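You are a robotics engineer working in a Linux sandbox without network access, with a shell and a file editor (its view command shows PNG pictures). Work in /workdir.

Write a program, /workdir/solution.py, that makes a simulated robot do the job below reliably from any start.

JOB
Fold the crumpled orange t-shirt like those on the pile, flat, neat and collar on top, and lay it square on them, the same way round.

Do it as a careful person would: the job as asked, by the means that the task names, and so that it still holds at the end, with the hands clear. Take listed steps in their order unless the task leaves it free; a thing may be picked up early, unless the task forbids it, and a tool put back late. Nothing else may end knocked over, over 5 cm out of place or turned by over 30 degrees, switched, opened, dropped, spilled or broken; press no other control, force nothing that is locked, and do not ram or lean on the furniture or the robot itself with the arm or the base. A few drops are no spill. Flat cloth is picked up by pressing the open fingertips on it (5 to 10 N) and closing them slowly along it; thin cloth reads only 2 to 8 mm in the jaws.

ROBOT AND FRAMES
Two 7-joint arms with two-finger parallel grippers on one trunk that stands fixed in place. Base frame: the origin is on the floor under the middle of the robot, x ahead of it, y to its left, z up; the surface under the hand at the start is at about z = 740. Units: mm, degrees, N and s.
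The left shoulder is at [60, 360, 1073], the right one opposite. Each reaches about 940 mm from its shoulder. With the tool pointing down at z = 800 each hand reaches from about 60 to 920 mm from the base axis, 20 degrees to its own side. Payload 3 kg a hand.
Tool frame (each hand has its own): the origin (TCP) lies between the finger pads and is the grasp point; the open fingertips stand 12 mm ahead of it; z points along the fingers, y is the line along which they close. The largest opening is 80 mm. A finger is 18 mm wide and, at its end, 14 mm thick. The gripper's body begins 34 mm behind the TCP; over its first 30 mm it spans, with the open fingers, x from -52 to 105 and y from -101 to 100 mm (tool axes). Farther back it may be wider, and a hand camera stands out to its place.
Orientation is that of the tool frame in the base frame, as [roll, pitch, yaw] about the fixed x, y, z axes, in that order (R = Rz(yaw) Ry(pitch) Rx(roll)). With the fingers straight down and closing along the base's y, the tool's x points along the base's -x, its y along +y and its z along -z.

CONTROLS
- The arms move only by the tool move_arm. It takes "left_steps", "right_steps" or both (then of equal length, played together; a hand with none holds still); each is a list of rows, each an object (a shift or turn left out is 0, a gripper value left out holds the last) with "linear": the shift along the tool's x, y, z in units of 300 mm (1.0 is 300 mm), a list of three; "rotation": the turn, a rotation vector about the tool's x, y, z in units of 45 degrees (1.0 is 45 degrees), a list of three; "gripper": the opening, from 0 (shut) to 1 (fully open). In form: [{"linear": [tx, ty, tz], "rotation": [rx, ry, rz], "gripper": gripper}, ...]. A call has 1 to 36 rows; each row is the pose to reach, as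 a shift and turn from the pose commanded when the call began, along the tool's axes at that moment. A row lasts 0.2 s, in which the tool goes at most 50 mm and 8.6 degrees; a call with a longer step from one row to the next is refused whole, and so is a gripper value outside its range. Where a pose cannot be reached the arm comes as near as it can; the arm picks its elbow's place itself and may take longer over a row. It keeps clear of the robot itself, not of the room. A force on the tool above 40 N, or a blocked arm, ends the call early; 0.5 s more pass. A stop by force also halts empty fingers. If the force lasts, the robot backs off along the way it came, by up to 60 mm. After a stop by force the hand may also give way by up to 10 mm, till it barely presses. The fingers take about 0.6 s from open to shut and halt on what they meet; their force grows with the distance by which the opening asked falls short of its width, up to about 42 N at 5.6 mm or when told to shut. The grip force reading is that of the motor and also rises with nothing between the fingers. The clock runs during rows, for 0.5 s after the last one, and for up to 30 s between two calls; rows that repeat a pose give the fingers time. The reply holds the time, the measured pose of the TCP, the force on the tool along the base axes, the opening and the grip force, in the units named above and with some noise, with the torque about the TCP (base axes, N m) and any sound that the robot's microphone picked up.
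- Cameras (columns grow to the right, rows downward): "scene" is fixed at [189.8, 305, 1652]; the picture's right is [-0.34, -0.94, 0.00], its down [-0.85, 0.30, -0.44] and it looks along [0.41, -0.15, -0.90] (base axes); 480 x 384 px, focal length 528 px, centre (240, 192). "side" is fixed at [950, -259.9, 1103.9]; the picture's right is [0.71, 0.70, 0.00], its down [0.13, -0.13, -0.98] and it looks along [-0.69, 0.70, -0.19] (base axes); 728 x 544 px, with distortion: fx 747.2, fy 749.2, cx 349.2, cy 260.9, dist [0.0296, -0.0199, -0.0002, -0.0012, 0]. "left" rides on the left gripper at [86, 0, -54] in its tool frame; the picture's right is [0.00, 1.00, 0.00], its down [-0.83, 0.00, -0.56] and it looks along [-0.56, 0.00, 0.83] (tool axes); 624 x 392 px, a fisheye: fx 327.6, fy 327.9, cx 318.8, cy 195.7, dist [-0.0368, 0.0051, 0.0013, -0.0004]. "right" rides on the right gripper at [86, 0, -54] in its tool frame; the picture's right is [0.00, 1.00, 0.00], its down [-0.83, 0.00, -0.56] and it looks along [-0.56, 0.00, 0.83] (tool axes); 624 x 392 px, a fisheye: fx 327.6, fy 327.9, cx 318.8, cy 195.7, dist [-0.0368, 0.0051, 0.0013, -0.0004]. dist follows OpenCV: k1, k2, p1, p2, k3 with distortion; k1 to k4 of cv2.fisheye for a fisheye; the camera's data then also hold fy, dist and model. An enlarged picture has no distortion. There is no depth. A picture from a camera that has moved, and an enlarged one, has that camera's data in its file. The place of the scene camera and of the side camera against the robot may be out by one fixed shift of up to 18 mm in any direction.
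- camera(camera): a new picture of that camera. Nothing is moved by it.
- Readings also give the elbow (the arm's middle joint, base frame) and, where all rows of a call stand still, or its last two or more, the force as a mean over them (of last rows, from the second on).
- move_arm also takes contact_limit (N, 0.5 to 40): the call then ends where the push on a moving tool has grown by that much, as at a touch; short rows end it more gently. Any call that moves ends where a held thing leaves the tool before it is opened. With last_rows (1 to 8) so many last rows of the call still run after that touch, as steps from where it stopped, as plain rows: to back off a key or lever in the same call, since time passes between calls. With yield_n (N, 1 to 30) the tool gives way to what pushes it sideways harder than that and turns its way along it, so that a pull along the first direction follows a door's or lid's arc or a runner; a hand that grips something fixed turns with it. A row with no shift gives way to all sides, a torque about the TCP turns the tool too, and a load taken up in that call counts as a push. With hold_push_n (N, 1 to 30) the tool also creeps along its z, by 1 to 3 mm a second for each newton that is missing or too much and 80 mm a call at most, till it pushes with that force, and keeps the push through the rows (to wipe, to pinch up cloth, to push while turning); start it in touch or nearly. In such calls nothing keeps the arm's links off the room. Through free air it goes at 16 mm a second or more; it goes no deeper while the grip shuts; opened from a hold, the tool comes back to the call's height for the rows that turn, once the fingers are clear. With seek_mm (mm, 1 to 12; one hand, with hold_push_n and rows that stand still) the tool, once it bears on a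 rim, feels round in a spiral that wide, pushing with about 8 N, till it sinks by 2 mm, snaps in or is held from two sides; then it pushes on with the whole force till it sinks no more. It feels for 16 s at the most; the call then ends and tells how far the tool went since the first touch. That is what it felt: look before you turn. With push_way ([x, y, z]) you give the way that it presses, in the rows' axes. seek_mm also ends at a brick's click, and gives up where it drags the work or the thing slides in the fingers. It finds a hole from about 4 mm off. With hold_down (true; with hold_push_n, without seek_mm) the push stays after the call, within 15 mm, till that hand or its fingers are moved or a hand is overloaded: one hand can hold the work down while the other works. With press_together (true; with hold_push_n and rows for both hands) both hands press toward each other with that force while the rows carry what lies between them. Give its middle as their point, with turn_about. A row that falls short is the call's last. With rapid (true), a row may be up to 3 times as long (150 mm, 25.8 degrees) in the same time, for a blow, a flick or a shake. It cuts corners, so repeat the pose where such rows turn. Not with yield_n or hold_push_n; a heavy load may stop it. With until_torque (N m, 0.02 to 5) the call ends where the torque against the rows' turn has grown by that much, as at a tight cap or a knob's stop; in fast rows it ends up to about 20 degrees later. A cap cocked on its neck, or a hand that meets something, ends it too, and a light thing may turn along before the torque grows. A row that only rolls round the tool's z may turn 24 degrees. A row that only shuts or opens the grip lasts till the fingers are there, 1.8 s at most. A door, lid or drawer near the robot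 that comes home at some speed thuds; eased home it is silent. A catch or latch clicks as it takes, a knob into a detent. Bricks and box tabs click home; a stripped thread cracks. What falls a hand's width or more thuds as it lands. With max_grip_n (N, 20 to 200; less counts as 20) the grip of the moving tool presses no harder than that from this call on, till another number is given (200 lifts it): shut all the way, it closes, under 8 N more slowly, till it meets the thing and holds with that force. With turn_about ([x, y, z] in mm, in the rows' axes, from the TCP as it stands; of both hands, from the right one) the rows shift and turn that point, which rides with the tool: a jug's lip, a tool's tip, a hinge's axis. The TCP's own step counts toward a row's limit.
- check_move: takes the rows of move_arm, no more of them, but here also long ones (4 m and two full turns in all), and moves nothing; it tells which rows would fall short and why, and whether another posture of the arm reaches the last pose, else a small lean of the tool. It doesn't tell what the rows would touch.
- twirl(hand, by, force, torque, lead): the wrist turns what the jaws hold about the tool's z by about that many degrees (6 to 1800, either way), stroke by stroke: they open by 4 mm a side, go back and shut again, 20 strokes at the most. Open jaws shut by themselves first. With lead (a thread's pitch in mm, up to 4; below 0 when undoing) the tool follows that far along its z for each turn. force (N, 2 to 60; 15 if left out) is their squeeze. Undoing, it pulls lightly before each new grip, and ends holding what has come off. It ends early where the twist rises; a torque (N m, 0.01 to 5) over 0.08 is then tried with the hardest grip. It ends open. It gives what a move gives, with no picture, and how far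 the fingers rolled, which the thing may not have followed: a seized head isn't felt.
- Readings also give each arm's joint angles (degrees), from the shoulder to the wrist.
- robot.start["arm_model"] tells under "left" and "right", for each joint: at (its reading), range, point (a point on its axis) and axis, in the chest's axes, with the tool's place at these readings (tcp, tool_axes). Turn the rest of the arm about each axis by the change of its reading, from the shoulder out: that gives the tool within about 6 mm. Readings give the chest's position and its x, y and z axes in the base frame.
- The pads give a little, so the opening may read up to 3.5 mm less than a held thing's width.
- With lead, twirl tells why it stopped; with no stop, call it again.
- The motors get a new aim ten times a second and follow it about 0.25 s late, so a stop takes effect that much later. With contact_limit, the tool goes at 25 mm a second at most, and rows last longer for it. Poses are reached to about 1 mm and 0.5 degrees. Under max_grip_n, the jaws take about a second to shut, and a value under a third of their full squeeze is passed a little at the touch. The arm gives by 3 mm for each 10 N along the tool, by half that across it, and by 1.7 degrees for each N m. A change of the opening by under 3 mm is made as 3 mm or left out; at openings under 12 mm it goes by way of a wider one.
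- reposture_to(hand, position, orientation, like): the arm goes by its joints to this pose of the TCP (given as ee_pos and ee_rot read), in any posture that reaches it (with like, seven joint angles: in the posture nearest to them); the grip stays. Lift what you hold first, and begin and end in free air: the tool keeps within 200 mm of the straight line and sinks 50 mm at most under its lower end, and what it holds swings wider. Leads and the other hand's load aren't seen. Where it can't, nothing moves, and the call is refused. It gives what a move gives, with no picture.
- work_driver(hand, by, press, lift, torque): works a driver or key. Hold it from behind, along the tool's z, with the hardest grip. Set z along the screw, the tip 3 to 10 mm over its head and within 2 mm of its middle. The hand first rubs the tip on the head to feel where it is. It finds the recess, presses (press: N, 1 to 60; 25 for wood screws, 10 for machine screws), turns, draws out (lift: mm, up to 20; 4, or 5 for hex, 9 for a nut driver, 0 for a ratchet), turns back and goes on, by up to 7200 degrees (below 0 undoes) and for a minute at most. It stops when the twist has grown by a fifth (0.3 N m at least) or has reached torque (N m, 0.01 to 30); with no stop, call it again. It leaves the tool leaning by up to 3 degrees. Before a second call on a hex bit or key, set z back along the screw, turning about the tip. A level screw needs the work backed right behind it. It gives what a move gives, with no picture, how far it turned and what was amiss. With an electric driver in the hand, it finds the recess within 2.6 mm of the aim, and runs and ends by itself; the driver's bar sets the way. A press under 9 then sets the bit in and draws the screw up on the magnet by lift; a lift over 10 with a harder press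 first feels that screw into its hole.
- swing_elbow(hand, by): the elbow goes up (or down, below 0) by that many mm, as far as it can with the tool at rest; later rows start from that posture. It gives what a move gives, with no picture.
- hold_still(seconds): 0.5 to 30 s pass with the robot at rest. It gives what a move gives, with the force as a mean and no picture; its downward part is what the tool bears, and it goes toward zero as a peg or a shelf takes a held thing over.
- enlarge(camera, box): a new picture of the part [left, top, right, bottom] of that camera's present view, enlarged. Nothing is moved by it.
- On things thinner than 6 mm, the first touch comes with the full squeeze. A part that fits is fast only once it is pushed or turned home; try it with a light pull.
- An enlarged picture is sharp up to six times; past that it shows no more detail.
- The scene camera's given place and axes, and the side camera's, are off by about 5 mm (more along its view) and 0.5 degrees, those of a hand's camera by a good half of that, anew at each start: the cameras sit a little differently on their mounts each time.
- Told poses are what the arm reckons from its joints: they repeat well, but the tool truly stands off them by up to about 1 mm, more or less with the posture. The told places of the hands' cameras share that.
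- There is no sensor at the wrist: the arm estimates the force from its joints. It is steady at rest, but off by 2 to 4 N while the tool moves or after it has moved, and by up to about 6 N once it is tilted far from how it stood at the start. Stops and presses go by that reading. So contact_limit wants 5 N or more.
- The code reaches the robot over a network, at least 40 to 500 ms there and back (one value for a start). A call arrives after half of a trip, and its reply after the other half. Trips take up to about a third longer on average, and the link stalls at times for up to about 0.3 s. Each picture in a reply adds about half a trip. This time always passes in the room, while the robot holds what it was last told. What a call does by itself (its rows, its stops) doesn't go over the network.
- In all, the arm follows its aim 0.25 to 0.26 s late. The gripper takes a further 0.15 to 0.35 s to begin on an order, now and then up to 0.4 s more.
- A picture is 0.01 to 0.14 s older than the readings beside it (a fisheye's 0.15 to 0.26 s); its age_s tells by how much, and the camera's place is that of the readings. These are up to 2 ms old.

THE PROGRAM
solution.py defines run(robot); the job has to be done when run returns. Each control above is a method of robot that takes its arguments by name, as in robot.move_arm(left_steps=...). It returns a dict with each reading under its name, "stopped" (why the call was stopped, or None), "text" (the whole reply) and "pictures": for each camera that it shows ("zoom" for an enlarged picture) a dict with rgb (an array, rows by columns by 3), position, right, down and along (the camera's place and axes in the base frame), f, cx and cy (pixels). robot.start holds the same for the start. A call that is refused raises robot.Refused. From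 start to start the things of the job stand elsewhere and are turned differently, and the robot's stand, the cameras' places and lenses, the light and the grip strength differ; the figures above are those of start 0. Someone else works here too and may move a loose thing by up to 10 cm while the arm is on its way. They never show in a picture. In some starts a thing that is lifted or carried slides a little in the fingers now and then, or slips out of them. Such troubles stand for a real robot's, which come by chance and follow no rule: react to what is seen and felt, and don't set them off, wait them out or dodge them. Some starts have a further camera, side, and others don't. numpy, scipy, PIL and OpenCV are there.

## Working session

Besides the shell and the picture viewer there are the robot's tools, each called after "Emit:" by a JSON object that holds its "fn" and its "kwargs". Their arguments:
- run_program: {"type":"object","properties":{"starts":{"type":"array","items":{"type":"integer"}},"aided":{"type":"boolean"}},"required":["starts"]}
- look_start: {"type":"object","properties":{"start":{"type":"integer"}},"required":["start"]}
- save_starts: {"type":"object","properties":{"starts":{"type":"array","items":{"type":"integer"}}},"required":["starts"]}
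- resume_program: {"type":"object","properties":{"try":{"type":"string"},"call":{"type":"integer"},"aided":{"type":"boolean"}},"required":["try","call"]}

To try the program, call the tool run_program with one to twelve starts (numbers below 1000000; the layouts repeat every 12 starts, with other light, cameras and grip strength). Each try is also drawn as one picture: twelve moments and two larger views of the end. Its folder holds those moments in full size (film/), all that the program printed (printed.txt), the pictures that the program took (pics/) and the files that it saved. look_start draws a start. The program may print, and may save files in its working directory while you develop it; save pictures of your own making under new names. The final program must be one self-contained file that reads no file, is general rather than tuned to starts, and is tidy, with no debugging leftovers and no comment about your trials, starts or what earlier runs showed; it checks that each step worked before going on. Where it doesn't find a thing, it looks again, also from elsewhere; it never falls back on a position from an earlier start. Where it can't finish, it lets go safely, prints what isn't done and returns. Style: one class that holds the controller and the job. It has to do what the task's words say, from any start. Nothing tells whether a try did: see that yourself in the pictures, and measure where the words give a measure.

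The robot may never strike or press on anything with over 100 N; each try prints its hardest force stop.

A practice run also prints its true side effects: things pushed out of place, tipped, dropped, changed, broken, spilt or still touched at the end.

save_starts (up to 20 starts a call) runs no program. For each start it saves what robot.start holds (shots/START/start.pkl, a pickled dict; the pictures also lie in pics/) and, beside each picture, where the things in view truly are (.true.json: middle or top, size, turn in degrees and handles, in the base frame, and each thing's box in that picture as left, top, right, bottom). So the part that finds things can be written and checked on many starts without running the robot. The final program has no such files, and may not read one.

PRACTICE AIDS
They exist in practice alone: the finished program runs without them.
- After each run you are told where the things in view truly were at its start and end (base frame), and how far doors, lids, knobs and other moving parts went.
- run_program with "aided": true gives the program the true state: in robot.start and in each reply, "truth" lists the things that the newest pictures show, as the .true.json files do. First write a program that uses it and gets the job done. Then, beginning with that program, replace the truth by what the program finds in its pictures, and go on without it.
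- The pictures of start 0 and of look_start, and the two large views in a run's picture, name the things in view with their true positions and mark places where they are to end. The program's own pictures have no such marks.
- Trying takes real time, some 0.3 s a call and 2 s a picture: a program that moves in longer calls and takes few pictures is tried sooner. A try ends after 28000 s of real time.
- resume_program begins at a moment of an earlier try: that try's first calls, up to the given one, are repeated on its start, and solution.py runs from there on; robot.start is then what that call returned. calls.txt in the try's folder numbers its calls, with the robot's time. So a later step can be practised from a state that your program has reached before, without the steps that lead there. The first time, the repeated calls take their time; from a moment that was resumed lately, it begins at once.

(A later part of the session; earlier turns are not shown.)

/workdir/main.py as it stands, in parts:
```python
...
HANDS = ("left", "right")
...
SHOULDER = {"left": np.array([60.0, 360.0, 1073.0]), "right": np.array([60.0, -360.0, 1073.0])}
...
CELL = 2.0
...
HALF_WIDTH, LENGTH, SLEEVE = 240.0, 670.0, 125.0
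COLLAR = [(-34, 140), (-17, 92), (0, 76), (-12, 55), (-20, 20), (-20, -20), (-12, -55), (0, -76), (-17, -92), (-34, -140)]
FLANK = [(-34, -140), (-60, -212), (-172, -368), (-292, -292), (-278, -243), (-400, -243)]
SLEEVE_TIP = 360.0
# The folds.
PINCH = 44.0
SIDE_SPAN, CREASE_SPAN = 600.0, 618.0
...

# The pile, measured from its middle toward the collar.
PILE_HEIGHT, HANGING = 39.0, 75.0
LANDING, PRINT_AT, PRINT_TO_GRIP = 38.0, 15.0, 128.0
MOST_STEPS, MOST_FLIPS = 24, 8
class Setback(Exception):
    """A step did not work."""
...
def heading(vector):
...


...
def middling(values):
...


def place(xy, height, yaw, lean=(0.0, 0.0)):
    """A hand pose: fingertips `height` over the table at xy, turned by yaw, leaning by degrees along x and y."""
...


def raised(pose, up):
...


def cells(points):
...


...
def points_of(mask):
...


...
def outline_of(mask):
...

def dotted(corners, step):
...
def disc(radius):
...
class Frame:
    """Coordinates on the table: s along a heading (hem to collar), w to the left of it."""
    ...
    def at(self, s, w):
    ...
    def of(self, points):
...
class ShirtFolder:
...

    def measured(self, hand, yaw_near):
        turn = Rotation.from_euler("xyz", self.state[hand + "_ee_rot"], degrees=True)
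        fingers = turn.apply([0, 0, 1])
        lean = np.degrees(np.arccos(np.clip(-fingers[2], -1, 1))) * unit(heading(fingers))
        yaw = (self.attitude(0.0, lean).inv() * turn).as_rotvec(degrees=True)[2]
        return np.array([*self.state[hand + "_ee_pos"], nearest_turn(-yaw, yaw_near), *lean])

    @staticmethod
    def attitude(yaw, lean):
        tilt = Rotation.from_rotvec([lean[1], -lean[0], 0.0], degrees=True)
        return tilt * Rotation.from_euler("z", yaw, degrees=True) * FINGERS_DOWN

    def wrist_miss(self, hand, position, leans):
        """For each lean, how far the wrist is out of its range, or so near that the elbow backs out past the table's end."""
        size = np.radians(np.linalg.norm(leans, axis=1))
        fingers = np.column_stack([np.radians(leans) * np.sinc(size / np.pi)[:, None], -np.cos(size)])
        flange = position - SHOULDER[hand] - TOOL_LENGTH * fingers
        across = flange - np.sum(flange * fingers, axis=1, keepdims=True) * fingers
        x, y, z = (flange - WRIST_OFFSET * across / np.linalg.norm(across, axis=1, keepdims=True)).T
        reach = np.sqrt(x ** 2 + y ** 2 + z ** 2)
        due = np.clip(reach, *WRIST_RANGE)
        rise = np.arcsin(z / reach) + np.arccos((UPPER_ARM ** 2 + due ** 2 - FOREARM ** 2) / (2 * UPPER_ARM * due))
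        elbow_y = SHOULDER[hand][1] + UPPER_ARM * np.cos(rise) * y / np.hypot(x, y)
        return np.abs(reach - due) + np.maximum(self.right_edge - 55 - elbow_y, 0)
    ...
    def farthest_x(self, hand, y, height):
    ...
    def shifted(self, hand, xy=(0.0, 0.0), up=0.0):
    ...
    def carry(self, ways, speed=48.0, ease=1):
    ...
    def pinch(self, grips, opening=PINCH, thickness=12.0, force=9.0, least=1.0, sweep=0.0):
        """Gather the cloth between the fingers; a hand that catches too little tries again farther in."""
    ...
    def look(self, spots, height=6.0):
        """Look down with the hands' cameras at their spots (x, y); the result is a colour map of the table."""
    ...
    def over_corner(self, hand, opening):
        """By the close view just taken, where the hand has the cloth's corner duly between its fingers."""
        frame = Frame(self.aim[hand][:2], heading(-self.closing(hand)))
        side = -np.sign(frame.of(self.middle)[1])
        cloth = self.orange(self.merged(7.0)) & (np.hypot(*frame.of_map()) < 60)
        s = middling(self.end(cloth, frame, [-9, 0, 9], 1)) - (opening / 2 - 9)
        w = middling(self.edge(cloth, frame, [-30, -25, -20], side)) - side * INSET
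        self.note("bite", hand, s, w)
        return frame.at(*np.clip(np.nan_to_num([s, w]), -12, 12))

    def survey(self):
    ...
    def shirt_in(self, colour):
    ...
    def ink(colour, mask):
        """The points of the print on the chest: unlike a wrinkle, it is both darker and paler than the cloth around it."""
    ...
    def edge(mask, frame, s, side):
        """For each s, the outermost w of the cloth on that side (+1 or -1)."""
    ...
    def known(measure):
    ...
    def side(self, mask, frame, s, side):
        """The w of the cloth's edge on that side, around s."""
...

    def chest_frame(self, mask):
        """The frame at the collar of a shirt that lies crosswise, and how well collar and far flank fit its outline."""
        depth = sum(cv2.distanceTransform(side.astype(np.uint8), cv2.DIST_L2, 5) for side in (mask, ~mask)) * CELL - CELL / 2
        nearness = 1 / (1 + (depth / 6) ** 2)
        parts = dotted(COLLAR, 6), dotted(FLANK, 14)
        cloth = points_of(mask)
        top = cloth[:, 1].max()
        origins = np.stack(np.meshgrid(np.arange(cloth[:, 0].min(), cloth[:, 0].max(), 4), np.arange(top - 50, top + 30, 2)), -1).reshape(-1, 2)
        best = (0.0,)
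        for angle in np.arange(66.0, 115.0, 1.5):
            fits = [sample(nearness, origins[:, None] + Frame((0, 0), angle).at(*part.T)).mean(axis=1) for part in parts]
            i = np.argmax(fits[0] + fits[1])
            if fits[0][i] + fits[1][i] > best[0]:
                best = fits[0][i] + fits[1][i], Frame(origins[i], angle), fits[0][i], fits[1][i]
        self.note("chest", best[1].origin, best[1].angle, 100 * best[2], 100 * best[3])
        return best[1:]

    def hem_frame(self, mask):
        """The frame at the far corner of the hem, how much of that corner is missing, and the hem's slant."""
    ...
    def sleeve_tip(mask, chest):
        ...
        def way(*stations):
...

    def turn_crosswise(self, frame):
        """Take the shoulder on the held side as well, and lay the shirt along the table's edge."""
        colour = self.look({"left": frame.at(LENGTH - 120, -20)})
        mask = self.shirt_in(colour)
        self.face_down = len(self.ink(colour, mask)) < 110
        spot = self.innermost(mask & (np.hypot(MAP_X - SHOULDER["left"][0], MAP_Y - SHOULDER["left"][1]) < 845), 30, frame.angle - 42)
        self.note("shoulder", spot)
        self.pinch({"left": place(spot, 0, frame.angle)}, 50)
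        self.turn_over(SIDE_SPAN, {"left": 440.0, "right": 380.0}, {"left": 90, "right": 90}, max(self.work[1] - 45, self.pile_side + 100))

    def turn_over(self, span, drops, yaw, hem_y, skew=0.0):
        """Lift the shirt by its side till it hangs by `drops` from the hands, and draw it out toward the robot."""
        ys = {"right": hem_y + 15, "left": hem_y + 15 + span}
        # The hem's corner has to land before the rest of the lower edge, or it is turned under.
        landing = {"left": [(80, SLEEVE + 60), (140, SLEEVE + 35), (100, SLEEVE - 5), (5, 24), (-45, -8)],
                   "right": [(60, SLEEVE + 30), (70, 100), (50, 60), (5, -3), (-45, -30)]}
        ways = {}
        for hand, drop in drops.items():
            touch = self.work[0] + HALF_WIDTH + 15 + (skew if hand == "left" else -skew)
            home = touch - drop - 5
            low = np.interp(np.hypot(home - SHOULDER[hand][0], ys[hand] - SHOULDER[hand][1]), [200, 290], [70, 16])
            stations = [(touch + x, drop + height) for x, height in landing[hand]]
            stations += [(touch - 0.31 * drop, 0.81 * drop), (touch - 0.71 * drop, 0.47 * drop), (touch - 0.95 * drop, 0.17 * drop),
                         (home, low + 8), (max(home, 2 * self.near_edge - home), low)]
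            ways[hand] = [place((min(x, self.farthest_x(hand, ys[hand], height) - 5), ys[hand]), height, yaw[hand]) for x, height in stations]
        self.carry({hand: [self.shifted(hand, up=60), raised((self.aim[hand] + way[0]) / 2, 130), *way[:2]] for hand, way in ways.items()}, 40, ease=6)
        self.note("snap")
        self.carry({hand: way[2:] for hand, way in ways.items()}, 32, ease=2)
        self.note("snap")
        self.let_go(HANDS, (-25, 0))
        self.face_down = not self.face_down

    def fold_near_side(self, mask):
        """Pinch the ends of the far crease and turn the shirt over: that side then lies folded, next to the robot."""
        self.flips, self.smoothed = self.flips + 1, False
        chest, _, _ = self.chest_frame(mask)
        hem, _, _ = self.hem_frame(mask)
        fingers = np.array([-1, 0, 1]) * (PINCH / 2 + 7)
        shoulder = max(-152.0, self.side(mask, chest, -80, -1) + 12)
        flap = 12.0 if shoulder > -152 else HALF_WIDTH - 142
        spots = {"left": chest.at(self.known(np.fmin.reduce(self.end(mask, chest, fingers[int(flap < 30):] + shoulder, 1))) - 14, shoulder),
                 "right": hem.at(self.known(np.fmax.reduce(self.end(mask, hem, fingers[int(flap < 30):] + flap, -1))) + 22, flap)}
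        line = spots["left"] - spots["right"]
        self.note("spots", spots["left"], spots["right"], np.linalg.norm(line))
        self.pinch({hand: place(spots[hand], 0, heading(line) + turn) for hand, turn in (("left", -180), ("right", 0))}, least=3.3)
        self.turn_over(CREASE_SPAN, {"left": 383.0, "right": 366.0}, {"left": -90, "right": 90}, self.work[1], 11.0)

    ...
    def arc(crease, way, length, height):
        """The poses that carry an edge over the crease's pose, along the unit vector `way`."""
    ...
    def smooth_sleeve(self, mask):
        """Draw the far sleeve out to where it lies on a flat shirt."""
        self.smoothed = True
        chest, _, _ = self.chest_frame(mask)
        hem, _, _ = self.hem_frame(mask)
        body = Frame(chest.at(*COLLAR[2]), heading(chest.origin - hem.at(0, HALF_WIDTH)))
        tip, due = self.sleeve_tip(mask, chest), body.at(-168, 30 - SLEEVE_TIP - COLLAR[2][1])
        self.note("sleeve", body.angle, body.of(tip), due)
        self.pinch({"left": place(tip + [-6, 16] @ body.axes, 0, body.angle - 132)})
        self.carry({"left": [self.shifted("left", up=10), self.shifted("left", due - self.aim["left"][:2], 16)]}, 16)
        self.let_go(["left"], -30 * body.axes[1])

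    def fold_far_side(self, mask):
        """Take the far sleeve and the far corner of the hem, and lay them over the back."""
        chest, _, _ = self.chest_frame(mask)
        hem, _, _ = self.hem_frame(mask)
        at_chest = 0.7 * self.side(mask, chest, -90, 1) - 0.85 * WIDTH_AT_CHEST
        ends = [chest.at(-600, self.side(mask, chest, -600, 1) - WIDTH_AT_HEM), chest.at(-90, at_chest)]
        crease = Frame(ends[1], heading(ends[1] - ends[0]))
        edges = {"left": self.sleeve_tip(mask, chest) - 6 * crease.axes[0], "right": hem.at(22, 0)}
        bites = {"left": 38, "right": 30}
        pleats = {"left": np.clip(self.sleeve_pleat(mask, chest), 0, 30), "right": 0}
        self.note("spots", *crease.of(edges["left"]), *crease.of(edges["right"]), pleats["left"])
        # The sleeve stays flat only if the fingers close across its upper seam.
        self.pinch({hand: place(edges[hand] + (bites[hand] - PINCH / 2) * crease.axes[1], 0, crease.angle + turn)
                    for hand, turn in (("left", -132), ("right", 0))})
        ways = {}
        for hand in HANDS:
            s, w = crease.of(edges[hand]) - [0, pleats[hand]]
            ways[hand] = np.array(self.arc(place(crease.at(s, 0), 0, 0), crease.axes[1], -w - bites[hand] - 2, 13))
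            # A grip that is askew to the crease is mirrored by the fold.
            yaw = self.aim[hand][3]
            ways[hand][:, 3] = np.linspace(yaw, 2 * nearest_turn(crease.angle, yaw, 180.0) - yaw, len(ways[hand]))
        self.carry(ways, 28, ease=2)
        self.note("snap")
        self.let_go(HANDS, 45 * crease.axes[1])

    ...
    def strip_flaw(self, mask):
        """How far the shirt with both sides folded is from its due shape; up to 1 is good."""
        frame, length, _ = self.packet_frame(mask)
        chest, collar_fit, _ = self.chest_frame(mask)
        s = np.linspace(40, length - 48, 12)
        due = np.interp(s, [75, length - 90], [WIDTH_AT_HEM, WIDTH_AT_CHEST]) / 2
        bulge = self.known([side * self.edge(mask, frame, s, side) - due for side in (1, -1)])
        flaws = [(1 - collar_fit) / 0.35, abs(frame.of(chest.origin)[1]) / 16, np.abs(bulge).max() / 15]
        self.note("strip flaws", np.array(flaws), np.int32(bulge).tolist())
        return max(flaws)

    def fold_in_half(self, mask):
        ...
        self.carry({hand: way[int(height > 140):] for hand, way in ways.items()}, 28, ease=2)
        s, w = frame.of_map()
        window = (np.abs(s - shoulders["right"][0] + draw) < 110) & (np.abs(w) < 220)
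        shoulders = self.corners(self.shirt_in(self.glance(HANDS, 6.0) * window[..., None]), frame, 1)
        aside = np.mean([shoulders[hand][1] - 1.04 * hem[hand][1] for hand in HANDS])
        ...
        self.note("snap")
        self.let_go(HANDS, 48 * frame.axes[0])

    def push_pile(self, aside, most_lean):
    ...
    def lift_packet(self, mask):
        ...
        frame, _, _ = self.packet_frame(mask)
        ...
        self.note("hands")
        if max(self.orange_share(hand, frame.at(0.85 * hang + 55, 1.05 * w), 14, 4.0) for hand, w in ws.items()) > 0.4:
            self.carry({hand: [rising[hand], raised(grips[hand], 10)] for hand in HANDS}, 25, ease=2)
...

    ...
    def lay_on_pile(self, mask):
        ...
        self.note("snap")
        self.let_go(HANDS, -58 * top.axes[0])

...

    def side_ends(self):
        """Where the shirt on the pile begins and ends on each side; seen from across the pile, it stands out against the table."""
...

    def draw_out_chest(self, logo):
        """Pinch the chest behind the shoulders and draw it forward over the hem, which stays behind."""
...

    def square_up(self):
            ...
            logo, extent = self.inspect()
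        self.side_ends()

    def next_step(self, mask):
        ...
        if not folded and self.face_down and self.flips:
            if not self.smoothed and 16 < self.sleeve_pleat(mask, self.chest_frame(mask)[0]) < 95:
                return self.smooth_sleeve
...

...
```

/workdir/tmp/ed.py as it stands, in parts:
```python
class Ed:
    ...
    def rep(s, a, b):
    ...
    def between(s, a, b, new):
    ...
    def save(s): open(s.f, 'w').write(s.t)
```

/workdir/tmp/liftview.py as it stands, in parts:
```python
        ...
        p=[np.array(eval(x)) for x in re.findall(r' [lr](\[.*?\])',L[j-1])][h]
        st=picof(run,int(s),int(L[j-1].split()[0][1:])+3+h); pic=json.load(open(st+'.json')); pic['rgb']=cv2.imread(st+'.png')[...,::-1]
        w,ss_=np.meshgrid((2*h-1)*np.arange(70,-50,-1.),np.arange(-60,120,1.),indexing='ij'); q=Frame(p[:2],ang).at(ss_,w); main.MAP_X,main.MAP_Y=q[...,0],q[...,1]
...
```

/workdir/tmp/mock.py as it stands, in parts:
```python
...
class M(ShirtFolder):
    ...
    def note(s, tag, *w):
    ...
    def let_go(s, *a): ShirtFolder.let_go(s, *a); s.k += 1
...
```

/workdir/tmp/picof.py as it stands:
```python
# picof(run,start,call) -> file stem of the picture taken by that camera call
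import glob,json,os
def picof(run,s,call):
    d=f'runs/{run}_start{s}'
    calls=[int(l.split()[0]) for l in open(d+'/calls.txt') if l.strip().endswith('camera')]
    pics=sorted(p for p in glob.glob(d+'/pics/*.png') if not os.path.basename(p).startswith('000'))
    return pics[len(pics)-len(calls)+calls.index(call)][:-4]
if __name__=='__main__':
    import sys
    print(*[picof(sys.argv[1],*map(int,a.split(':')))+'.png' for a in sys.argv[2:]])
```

View /workdir/tmp/c.png

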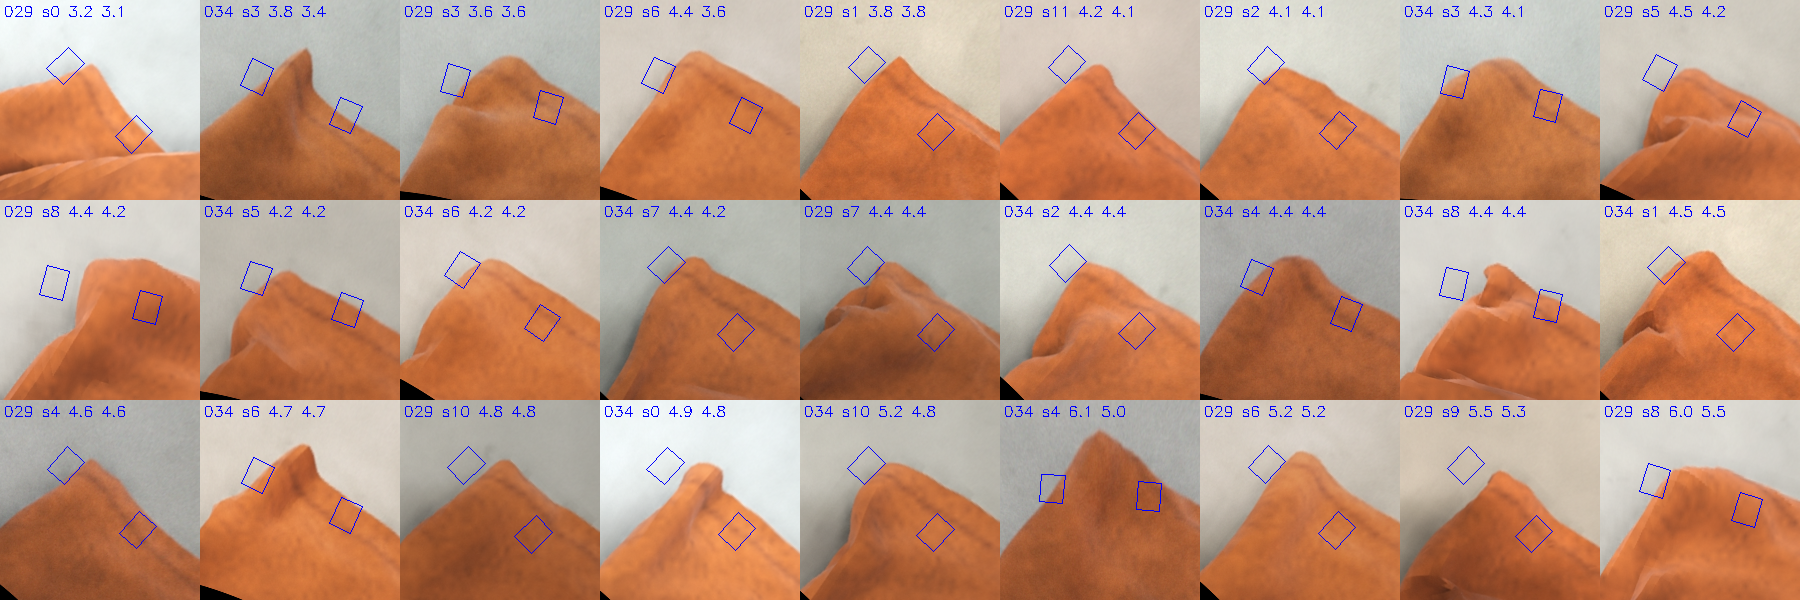

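```bash
cd /workdir && sed -i "s/\[1:\])+3+h)/[1:])+1+h)/" tmp/liftview.py && python tmp/liftview.py 034:2,7,8 029:1 034:0,1,5,10 029:2,3,5,6,7,8,9,11
```

```text
(no output)
```

View /workdir/tmp/c.png

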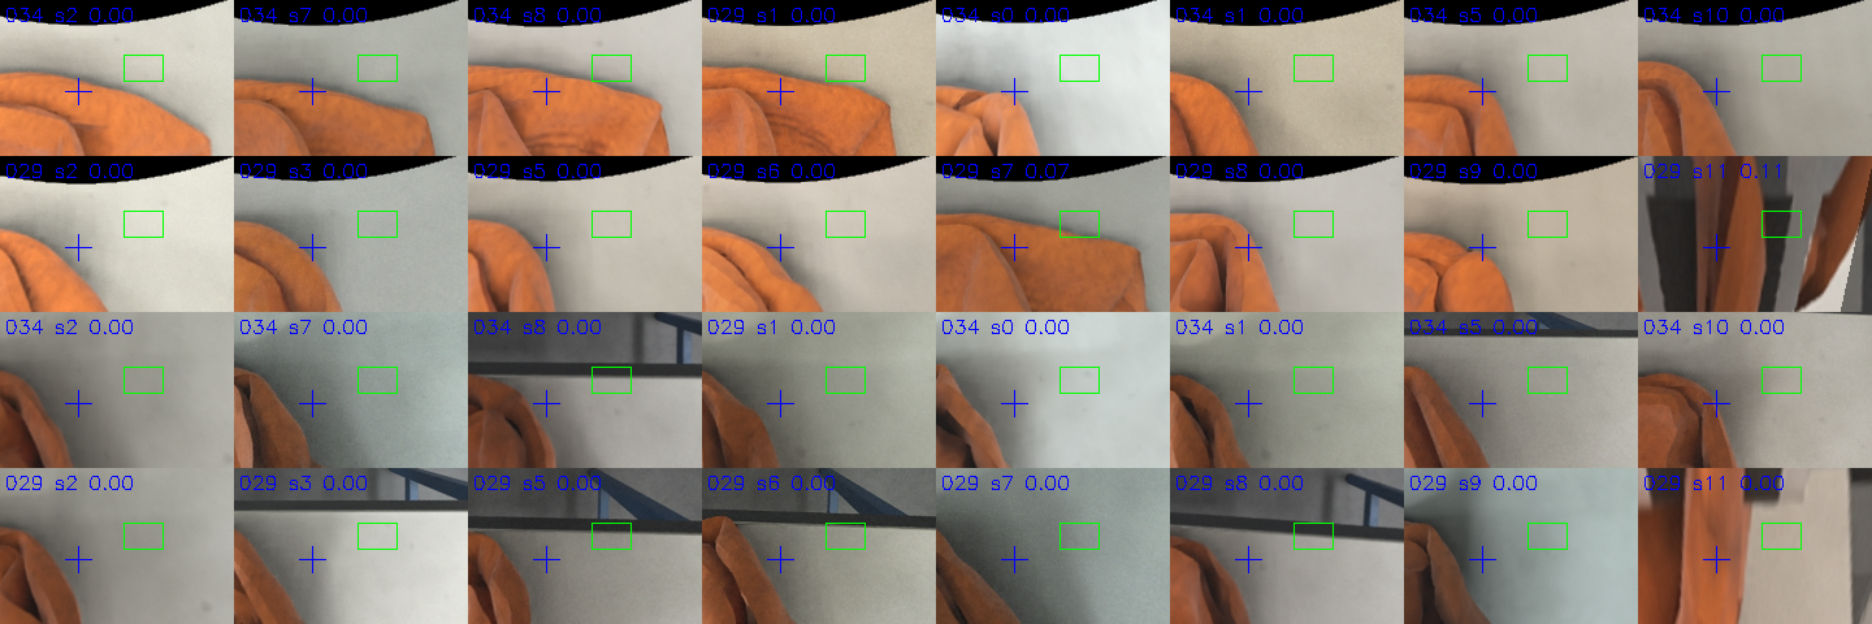

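```bash
cd /workdir && python tmp/tiles.py 6 0.8 034:0,1,2,3,4,5,6,7,8,9,10:3 029:11,0,1,2,3,4,5,6,7,8,9,10:3
```

```text
(no output)
```

View /workdir/tmp/c.png

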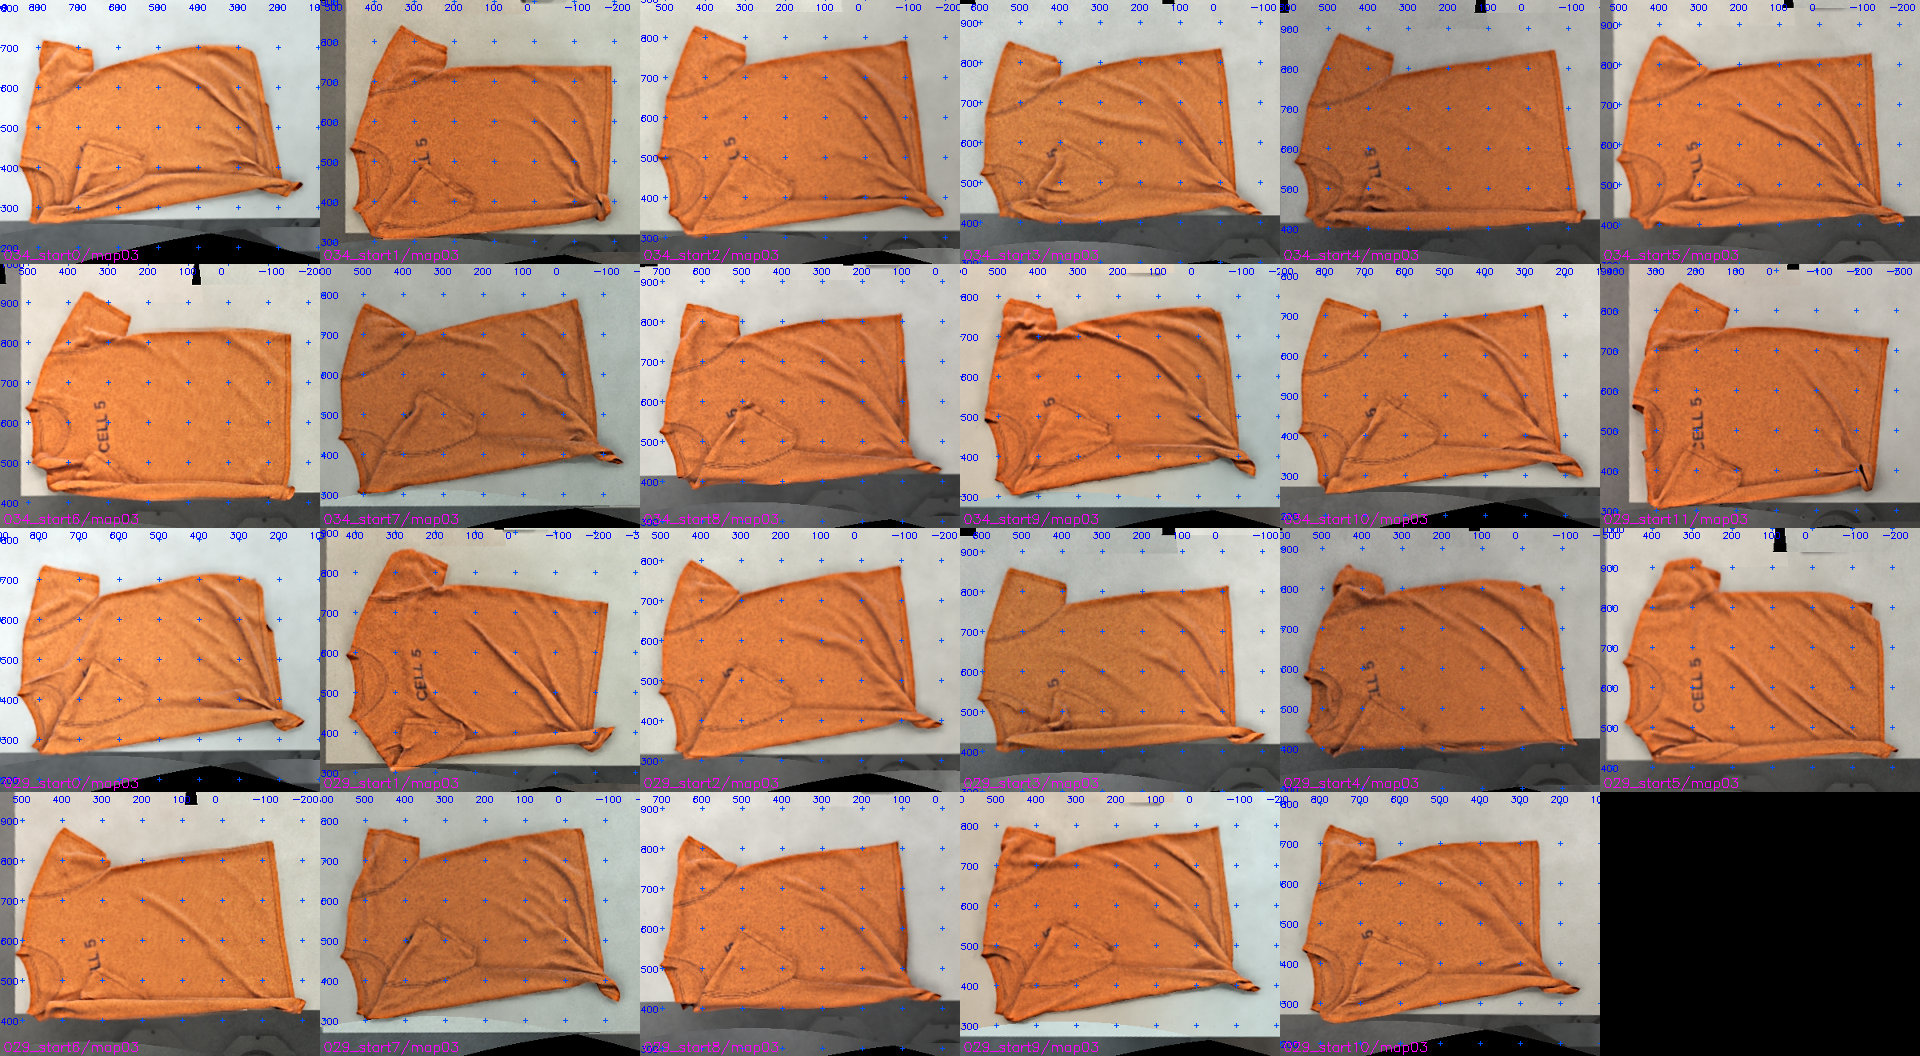

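```bash
cd /workdir && grep -h "^spots \[" runs/0{29,34}_start*/log.txt | awk '{printf "%d ", $NF}'; echo; cat tmp/ed.py; cat > tmp/e2.py <<'E'
import sys; sys.path.insert(0,'tmp')
from ed import Ed
e=Ed('main.py')
e.between('    def chest_frame(self, mask):','        best = (0.0,)','''    def chest_frame(self, mask, toward=90.0):
        """The frame at the collar of a shirt that lies about that way, and how well collar and right flank fit its outline."""
        depth = sum(cv2.distanceTransform(side.astype(np.uint8), cv2.DIST_L2, 5) for side in (mask, ~mask)) * CELL - CELL / 2
        nearness = 1 / (1 + (depth / 6) ** 2)
        parts = dotted(COLLAR, 6), dotted(FLANK, 14)
        rough = Frame((0, 0), toward)
        s, w = rough.of(outline_of(mask))
        origins = rough.at(*np.meshgrid(s.max() + np.arange(-50, 30, 2), np.arange(w.min(), w.max(), 4))).reshape(-1, 2)
''')
e.rep("for angle in np.arange(66.0, 115.0, 1.5):","for angle in toward + np.arange(-24.0, 25.0, 1.5):")
e.save()
E
python tmp/e2.py; sed -n '/def chest_frame/,/return best/p' main.py; cat > tmp/collar2.py <<'E'
import sys,cv2,numpy as np
sys.path.insert(0,'.')
from main import *
f=ShirtFolder.__new__(ShirtFolder); T=[]
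for run in sys.argv[1:]:
  for s in range(12):
    a=cv2.imread(f'runs/{run}_start{s}/map02.png',-1); m=a[...,3]==255; im=a[...,:3].copy()
    c,cf,ff=f.chest_frame(m,0.0)
    cv2.polylines(im,[cells(c.at(*np.array(COLLAR).T))],False,(255,0,0),1)
    inner=points_of(cv2.erode(m.astype(np.uint8),disc(26))>0); p=inner[np.argmin(np.linalg.norm(inner-c.at(-60,-140),axis=1))]; cv2.circle(im,cells(p),3,(0,255,0),-1)
    x,y=cells(c.origin); t=im[y-20:y+130,x-150:x+150].copy(); cv2.putText(t,f'{run} s{s} {cf:.2f} {ff:.2f} {np.linalg.norm(p-[60,360]):.0f} {c.angle}',(3,140),0,.5,(255,0,0),1); T.append(t)
cv2.imwrite('tmp/c.png',np.vstack([np.hstack(T[i:i+6]) for i in range(0,len(T),6)]))
E
python tmp/collar2.py 029 034
```

```text
572 584 580 562 554 567 532 556 583 589 575 578 550 548 582 600 560 595 600 564 588 596 593 615 588 573 545 612 596 558 549 570 573 574 600 601 587 583 572 605 594 585 580 605 613 599 611 576 579 584 596 588 585 573 583 554 547 537 529 554 524 
class Ed:
    def __init__(s, f='main.py'): s.f = f; s.t = open(f).read()
    def rep(s, a, b):
        assert s.t.count(a) == 1, (s.t.count(a), a)
        s.t = s.t.replace(a, b)
    def between(s, a, b, new):
        assert s.t.count(a) == 1, (s.t.count(a), a)
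        i = s.t.index(a); j = s.t.index(b, i)
        s.t = s.t[:i] + new + s.t[j:]
    def save(s): open(s.f, 'w').write(s.t)
    def chest_frame(self, mask, toward=90.0):
        """The frame at the collar of a shirt that lies about that way, and how well collar and right flank fit its outline."""
        depth = sum(cv2.distanceTransform(side.astype(np.uint8), cv2.DIST_L2, 5) for side in (mask, ~mask)) * CELL - CELL / 2
        nearness = 1 / (1 + (depth / 6) ** 2)
        parts = dotted(COLLAR, 6), dotted(FLANK, 14)
        rough = Frame((0, 0), toward)
        s, w = rough.of(outline_of(mask))
        origins = rough.at(*np.meshgrid(s.max() + np.arange(-50, 30, 2), np.arange(w.min(), w.max(), 4))).reshape(-1, 2)
        best = (0.0,)
        for angle in toward + np.arange(-24.0, 25.0, 1.5):
            fits = [sample(nearness, origins[:, None] + Frame((0, 0), angle).at(*part.T)).mean(axis=1) for part in parts]
            i = np.argmax(fits[0] + fits[1])
            if fits[0][i] + fits[1][i] > best[0]:
                best = fits[0][i] + fits[1][i], Frame(origins[i], angle), fits[0][i], fits[1][i]
        self.note("chest", best[1].origin, best[1].angle, 100 * best[2], 100 * best[3])
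        return best[1:]
```

View /workdir/tmp/c.png

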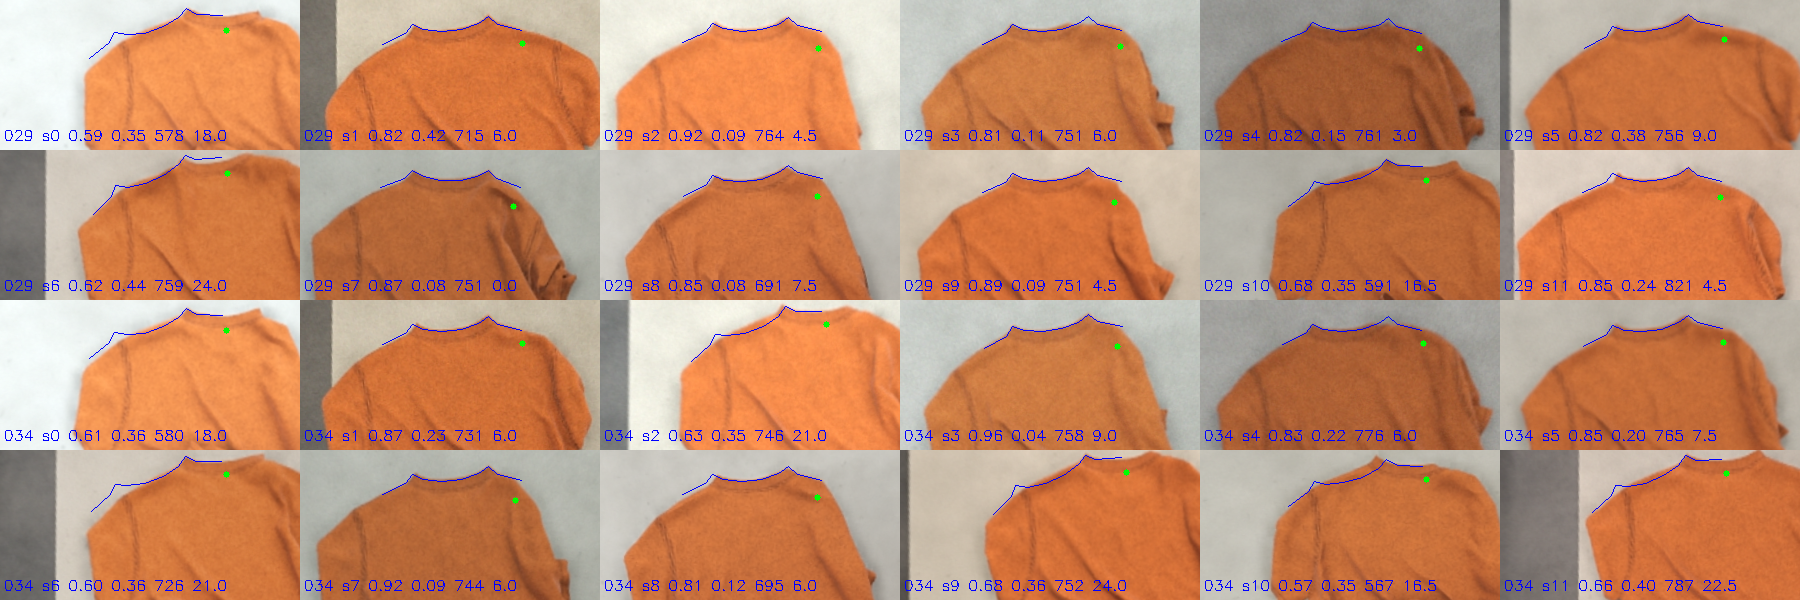

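```bash
cd /workdir && cat > tmp/e3.py <<'E'
import sys; sys.path.insert(0,'tmp')
from ed import Ed
e=Ed('main.py')
e.rep("def chest_frame(self, mask, toward=90.0):","def chest_frame(self, mask, toward=90.0, flank_weight=1.0):")
e.rep('''            i = np.argmax(fits[0] + fits[1])
            if fits[0][i] + fits[1][i] > best[0]:
                best = fits[0][i] + fits[1][i], Frame(origins[i], angle), fits[0][i], fits[1][i]
''','''            score = fits[0] + flank_weight * fits[1]
            i = np.argmax(score)
            if score[i] > best[0]:
                best = score[i], Frame(origins[i], angle), fits[0][i], fits[1][i]
''')
e.between("PINCH = 44.0","\n# The pile, measured",'''PINCH, WIDE_PINCH = 44.0, 54.0
WIDTH_AT_CHEST, WIDTH_AT_HEM = 278.0, 268.0
HEM_BITE, PACKET_BITE, INSET = 40.0, 63.0, 30.0
''')
e.rep("LANDING, PRINT_AT, PRINT_TO_GRIP = 38.0,","LANDING, PRINT_AT, PRINT_TO_GRIP = 28.0,")
e.between("    def turn_crosswise(self, frame):","    @staticmethod\n    def arc(",'''    def turn_crosswise(self, frame):
        """Take the shoulder on the held side as well, and lay the shirt along the table's edge."""
        colour = self.look({"left": frame.at(LENGTH - 120, -20)})
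        mask = self.shirt_in(colour)
        self.face_down = len(self.ink(colour, mask)) < 110
        chest, _, _ = self.chest_frame(mask, frame.angle, 0.0)
        spot = self.well_inside(mask, chest.at(-62, -146), 28)
        self.note("shoulder", spot, chest.of(spot))
        self.pinch({"left": place(spot, 0, frame.angle)}, WIDE_PINCH)
        self.turn_over(LENGTH + chest.of(spot)[0], 440.0, 90, max(self.work[1] - 45, self.pile_side + 100), (-155, -240))

    def turn_over(self, span, hem_drop, left_yaw, hem_y, ends):
        """Lift the shirt by shoulder and hem till it hangs, and draw it toward the robot, to `ends` from the workplace's x."""
        ys, yaws = {"right": hem_y + 15, "left": hem_y + 15 + span}, {"left": left_yaw, "right": 90}
        drops = {"left": 380.0, "right": hem_drop}
        # The farther the shirt is dragged, the flatter it lies.
        touch = min(self.farthest_x("left", ys["left"] - 50, 500) - 85, self.farthest_x("right", ys["right"], hem_drop + 60) - 50, self.work[0] + 310)
        # The sleeve lands trailing toward the hem. The hem's corner lands before the rest of the lower edge, or it is turned under.
        landing = {"left": [(90, -60, SLEEVE + 60), (150, -65, SLEEVE + 35), (110, -50, SLEEVE - 5), (15, 0, 24), (-35, 0, -8)],
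                   "right": [(50, -60, SLEEVE + 30), (60, -65, 100), (40, -50, 60), (-5, 0, -3), (-55, 0, -30)]}
        ways = {}
        for hand, end in zip(HANDS, ends):
            home = max(self.work[0] + end, SHOULDER[hand][0] + np.sqrt(max(290 ** 2 - (ys[hand] - SHOULDER[hand][1]) ** 2, 0)))
            stations = [(touch + x, y, drops[hand] + height) for x, y, height in landing[hand]]
            stations += [(touch + along * (home - touch), 0, up * drops[hand]) for along, up in ((0.31, 0.81), (0.7, 0.47), (0.94, 0.17))]
            stations += [(home, 0, 24), (max(home, 2 * self.near_edge - home), 0, 16)]
            ways[hand] = [place((min(x, self.farthest_x(hand, ys[hand] + y, height) - 5), ys[hand] + y), height, yaws[hand]) for x, y, height in stations]
        self.carry({hand: [self.shifted(hand, up=60), raised((self.aim[hand] + way[0]) / 2, 130), *way[:2]] for hand, way in ways.items()}, 40, ease=6)
        self.note("touch", touch - self.work[0], span)
        self.carry({hand: way[2:] for hand, way in ways.items()}, 32, ease=2)
        self.let_go(HANDS, (-25, 0))
        self.face_down = not self.face_down

    def fold_near_side(self, mask):
        """Pinch the ends of the far crease and turn the shirt over: that side then lies folded, next to the robot."""
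        self.flips, self.smoothed = self.flips + 1, False
        chest, _, _ = self.chest_frame(mask)
        hem, _, _ = self.hem_frame(mask)
        fingers = np.array([-1, 0, 1]) * (WIDE_PINCH / 2 + 4)
        shoulder = max(-152.0, self.side(mask, chest, -80, -1) + 12)
        flap = 12.0 if shoulder > -152 else HALF_WIDTH - 146
        top = self.known(np.fmin.reduce(self.end(mask, chest, fingers[int(flap < 30):] + shoulder, 1))) - 14
        bottom = self.known(np.fmax.reduce(self.end(mask, hem, fingers[int(flap < 30):] + flap, -1))) + 22
        spots = {"left": chest.at(top, shoulder), "right": hem.at(bottom, flap)}
        line = spots["left"] - spots["right"]
        self.note("spots", spots["left"], spots["right"], np.linalg.norm(line))
        self.pinch({hand: place(spots[hand], 0, heading(line) + turn) for hand, turn in (("left", -180), ("right", 0))}, WIDE_PINCH, least=3.3)
        self.turn_over(LENGTH + top - bottom + 30, 362.0, -90, self.work[1], (-160, -160) if self.face_down else (-122, -127))

''')
# far fold: creases take up cloth
e.rep("at_chest = 0.7 * self.side(mask, chest, -90, 1) - 0.85 * WIDTH_AT_CHEST\n","# The crease is aimed wide by what its rounding takes up.\n        at_chest = 0.7 * self.side(mask, chest, -90, 1) - 0.85 * WIDTH_AT_CHEST - 5\n")
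e.rep("self.side(mask, chest, -600, 1) - WIDTH_AT_HEM)","self.side(mask, chest, -600, 1) - WIDTH_AT_HEM - 14)")
e.rep("abs(frame.of(chest.origin)[1]) / 16, np.abs(bulge).max() / 15]","abs(frame.of(chest.origin)[1]) / 18, bulge.max() / 14, -bulge.min() / 19]")
e.rep("16 < self.sleeve_pleat","28 < self.sleeve_pleat")
e.rep('''        hem, _, _ = self.hem_frame(mask)
        body = Frame(chest.at(*COLLAR[2]), heading(chest.origin - hem.at(0, HALF_WIDTH)))
        tip, due = self.sleeve_tip(mask, chest), body.at(-168, 30 - SLEEVE_TIP - COLLAR[2][1])
        self.note("sleeve", body.angle, body.of(tip), due)
        self.pinch({"left": place(tip + [-6, 16] @ body.axes, 0, body.angle - 132)})
''','''        tip, due = self.sleeve_tip(mask, chest), chest.at(-172, 36 - SLEEVE_TIP)
        self.note("sleeve", chest.angle, chest.of(tip), due)
        self.pinch({"left": place(tip + [-6, 16] @ chest.axes, 0, chest.angle - 132)})
''')
e.rep("-30 * body.axes[1]","-30 * chest.axes[1]")
e.rep('''        s = middling(self.end(cloth, frame, [-9, 0, 9], 1)) - (opening / 2 - 9)
        w = middling(self.edge(cloth, frame, [-30, -25, -20], side)) - side * INSET
        self.note("bite", hand, s, w)
        return frame.at(*np.clip(np.nan_to_num([s, w]), -12, 12))
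''','''        w = np.clip(np.nan_to_num(middling(self.edge(cloth, frame, [-30, -25, -20], side)) - side * INSET), -10, 10)
        s = np.clip(np.nan_to_num(middling(self.end(cloth, frame, w + np.array([-9, 0, 9]), 1)) - (opening / 2 - 7)), -12, 12)
        self.note("bite", hand, s, w)
        return frame.at(s, w)
''')
e.between("    @staticmethod\n    def innermost","    def chest_frame",'''    @staticmethod
    def well_inside(mask, point, margin):
        """The nearest point that has cloth all around it."""
        inner = points_of(cv2.erode(mask.astype(np.uint8), disc(margin)) > 0)
        if not len(inner):
            raise Setback("too little of the shirt is in view")
        return inner[np.argmin(np.linalg.norm(inner - point, axis=1))]

''')
e.rep("frame.at(0.85 * hang + 55, 1.05 * w), 14, 4.0)","frame.at(0.85 * hang + 55, 0.76 * w), 12, 4.0)")
e.rep("            self.let_go(HANDS, 48 * frame.axes[0])\n            raise","            self.let_go(HANDS, PACKET_BITE * frame.axes[0])\n            raise")
e.rep("self.let_go(HANDS, -58 * top.axes[0])","self.let_go(HANDS, -(PACKET_BITE + 5) * top.axes[0])")
e.between("    def side_ends(self):","    def draw_out_chest","")
e.rep("        self.side_ends()\n","")
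e.save()
E
python tmp/e3.py && sed -i 's/chest_frame(m,0.0)/chest_frame(m,0.0,0.0)/; s/disc(26)/disc(28)/; s/c.at(-60,-140)/c.at(-62,-146)/' tmp/collar2.py && python tmp/collar2.py 029 034; for s in 0 8 11; do python tmp/mock.py 020 $s 2>&1 | grep -v "^inspect\|^print\|^dip"; done
```

```text
table 270.0 918.0 -376.0
STEP spread_out 0 False
shoulder [618. 332.] [ -67.6 -145.7]
touch 287.7 602.4
STEP fold_near_side 0 False
touch 307.7 621.0
lay flaws [0.6 0.9 2.3 0.9 0.2 0.  0.3]
STEP fold_far_side 1 True
Traceback (most recent call last):
  File "/workdir/tmp/mock.py", line 58, in <module>
    m = M(Fake()); m.run(); print('work', m.work, 'time', m.robot.t)
                   ~~~~~^^
  File "/workdir/main.py", line 1053, in run
    step()
    ~~~~^^
  File "/workdir/main.py", line 1036, in fold
    step = self.next_step(mask)
  File "/workdir/main.py", line 1019, in next_step
    if folded and self.strip_flaw(mask) < leeway:
                  ~~~~~~~~~~~~~~~^^^^^^
  File "/workdir/tmp/mock.py", line 45, in strip_flaw
    def strip_flaw(s, m): ShirtFolder.strip_flaw(s, m); return 0
                          ~~~~~~~~~~~~~~~~~~~~~~^^^^^^
  File "/workdir/main.py", line 803, in strip_flaw
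    flaws = [(1 - collar_fit) / 0.35, abs(frame.of(chest.origin)[1]) / 18, bulge.max() / 14, -bulge.min() / 19]
                                                                           ^^^^^^^^^
AttributeError: 'list' object has no attribute 'max'
table 418.0 798.0 -522.0
STEP spread_out 0 False
shoulder [706. 160.] [ -72.8 -119. ]
touch 272.0 597.2
STEP fold_near_side 0 False
touch 292.0 601.0
lay flaws [0.6 0.6 1.4 0.6 0.1 0.5 0.3]
STEP fold_far_side 1 True
Traceback (most recent call last):
  File "/workdir/tmp/mock.py", line 58, in <module>
    m = M(Fake()); m.run(); print('work', m.work, 'time', m.robot.t)
                   ~~~~~^^
  File "/workdir/main.py", line 1053, in run
    step()
    ~~~~^^
  File "/workdir/main.py", line 1036, in fold
    step = self.next_step(mask)
  File "/workdir/main.py", line 1019, in next_step
    if folded and self.strip_flaw(mask) < leeway:
                  ~~~~~~~~~~~~~~~^^^^^^
  File "/workdir/tmp/mock.py", line 45, in strip_flaw
    def strip_flaw(s, m): ShirtFolder.strip_flaw(s, m); return 0
                          ~~~~~~~~~~~~~~~~~~~~~~^^^^^^
  File "/workdir/main.py", line 803, in strip_flaw
    flaws = [(1 - collar_fit) / 0.35, abs(frame.of(chest.origin)[1]) / 18, bulge.max() / 14, -bulge.min() / 19]
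                                                                           ^^^^^^^^^
AttributeError: 'list' object has no attribute 'max'
table 320.0 366.0 -924.0
STEP spread_out 0 False
shoulder [762. -48.] [ -71.2 -141.3]
touch 310.0 598.8
STEP fold_near_side 0 False
touch 310.0 609.0
lay flaws [0.6 0.2 1.3 0.1 0.3 0.4 0. ]
STEP fold_far_side 1 True
Traceback (most recent call last):
  File "/workdir/tmp/mock.py", line 58, in <module>
    m = M(Fake()); m.run(); print('work', m.work, 'time', m.robot.t)
                   ~~~~~^^
  File "/workdir/main.py", line 1053, in run
    step()
    ~~~~^^
  File "/workdir/main.py", line 1036, in fold
    step = self.next_step(mask)
  File "/workdir/main.py", line 1019, in next_step
    if folded and self.strip_flaw(mask) < leeway:
                  ~~~~~~~~~~~~~~~^^^^^^
  File "/workdir/tmp/mock.py", line 45, in strip_flaw
    def strip_flaw(s, m): ShirtFolder.strip_flaw(s, m); return 0
                          ~~~~~~~~~~~~~~~~~~~~~~^^^^^^
  File "/workdir/main.py", line 803, in strip_flaw
    flaws = [(1 - collar_fit) / 0.35, abs(frame.of(chest.origin)[1]) / 18, bulge.max() / 14, -bulge.min() / 19]
                                                                           ^^^^^^^^^
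AttributeError: 'list' object has no attribute 'max'
```

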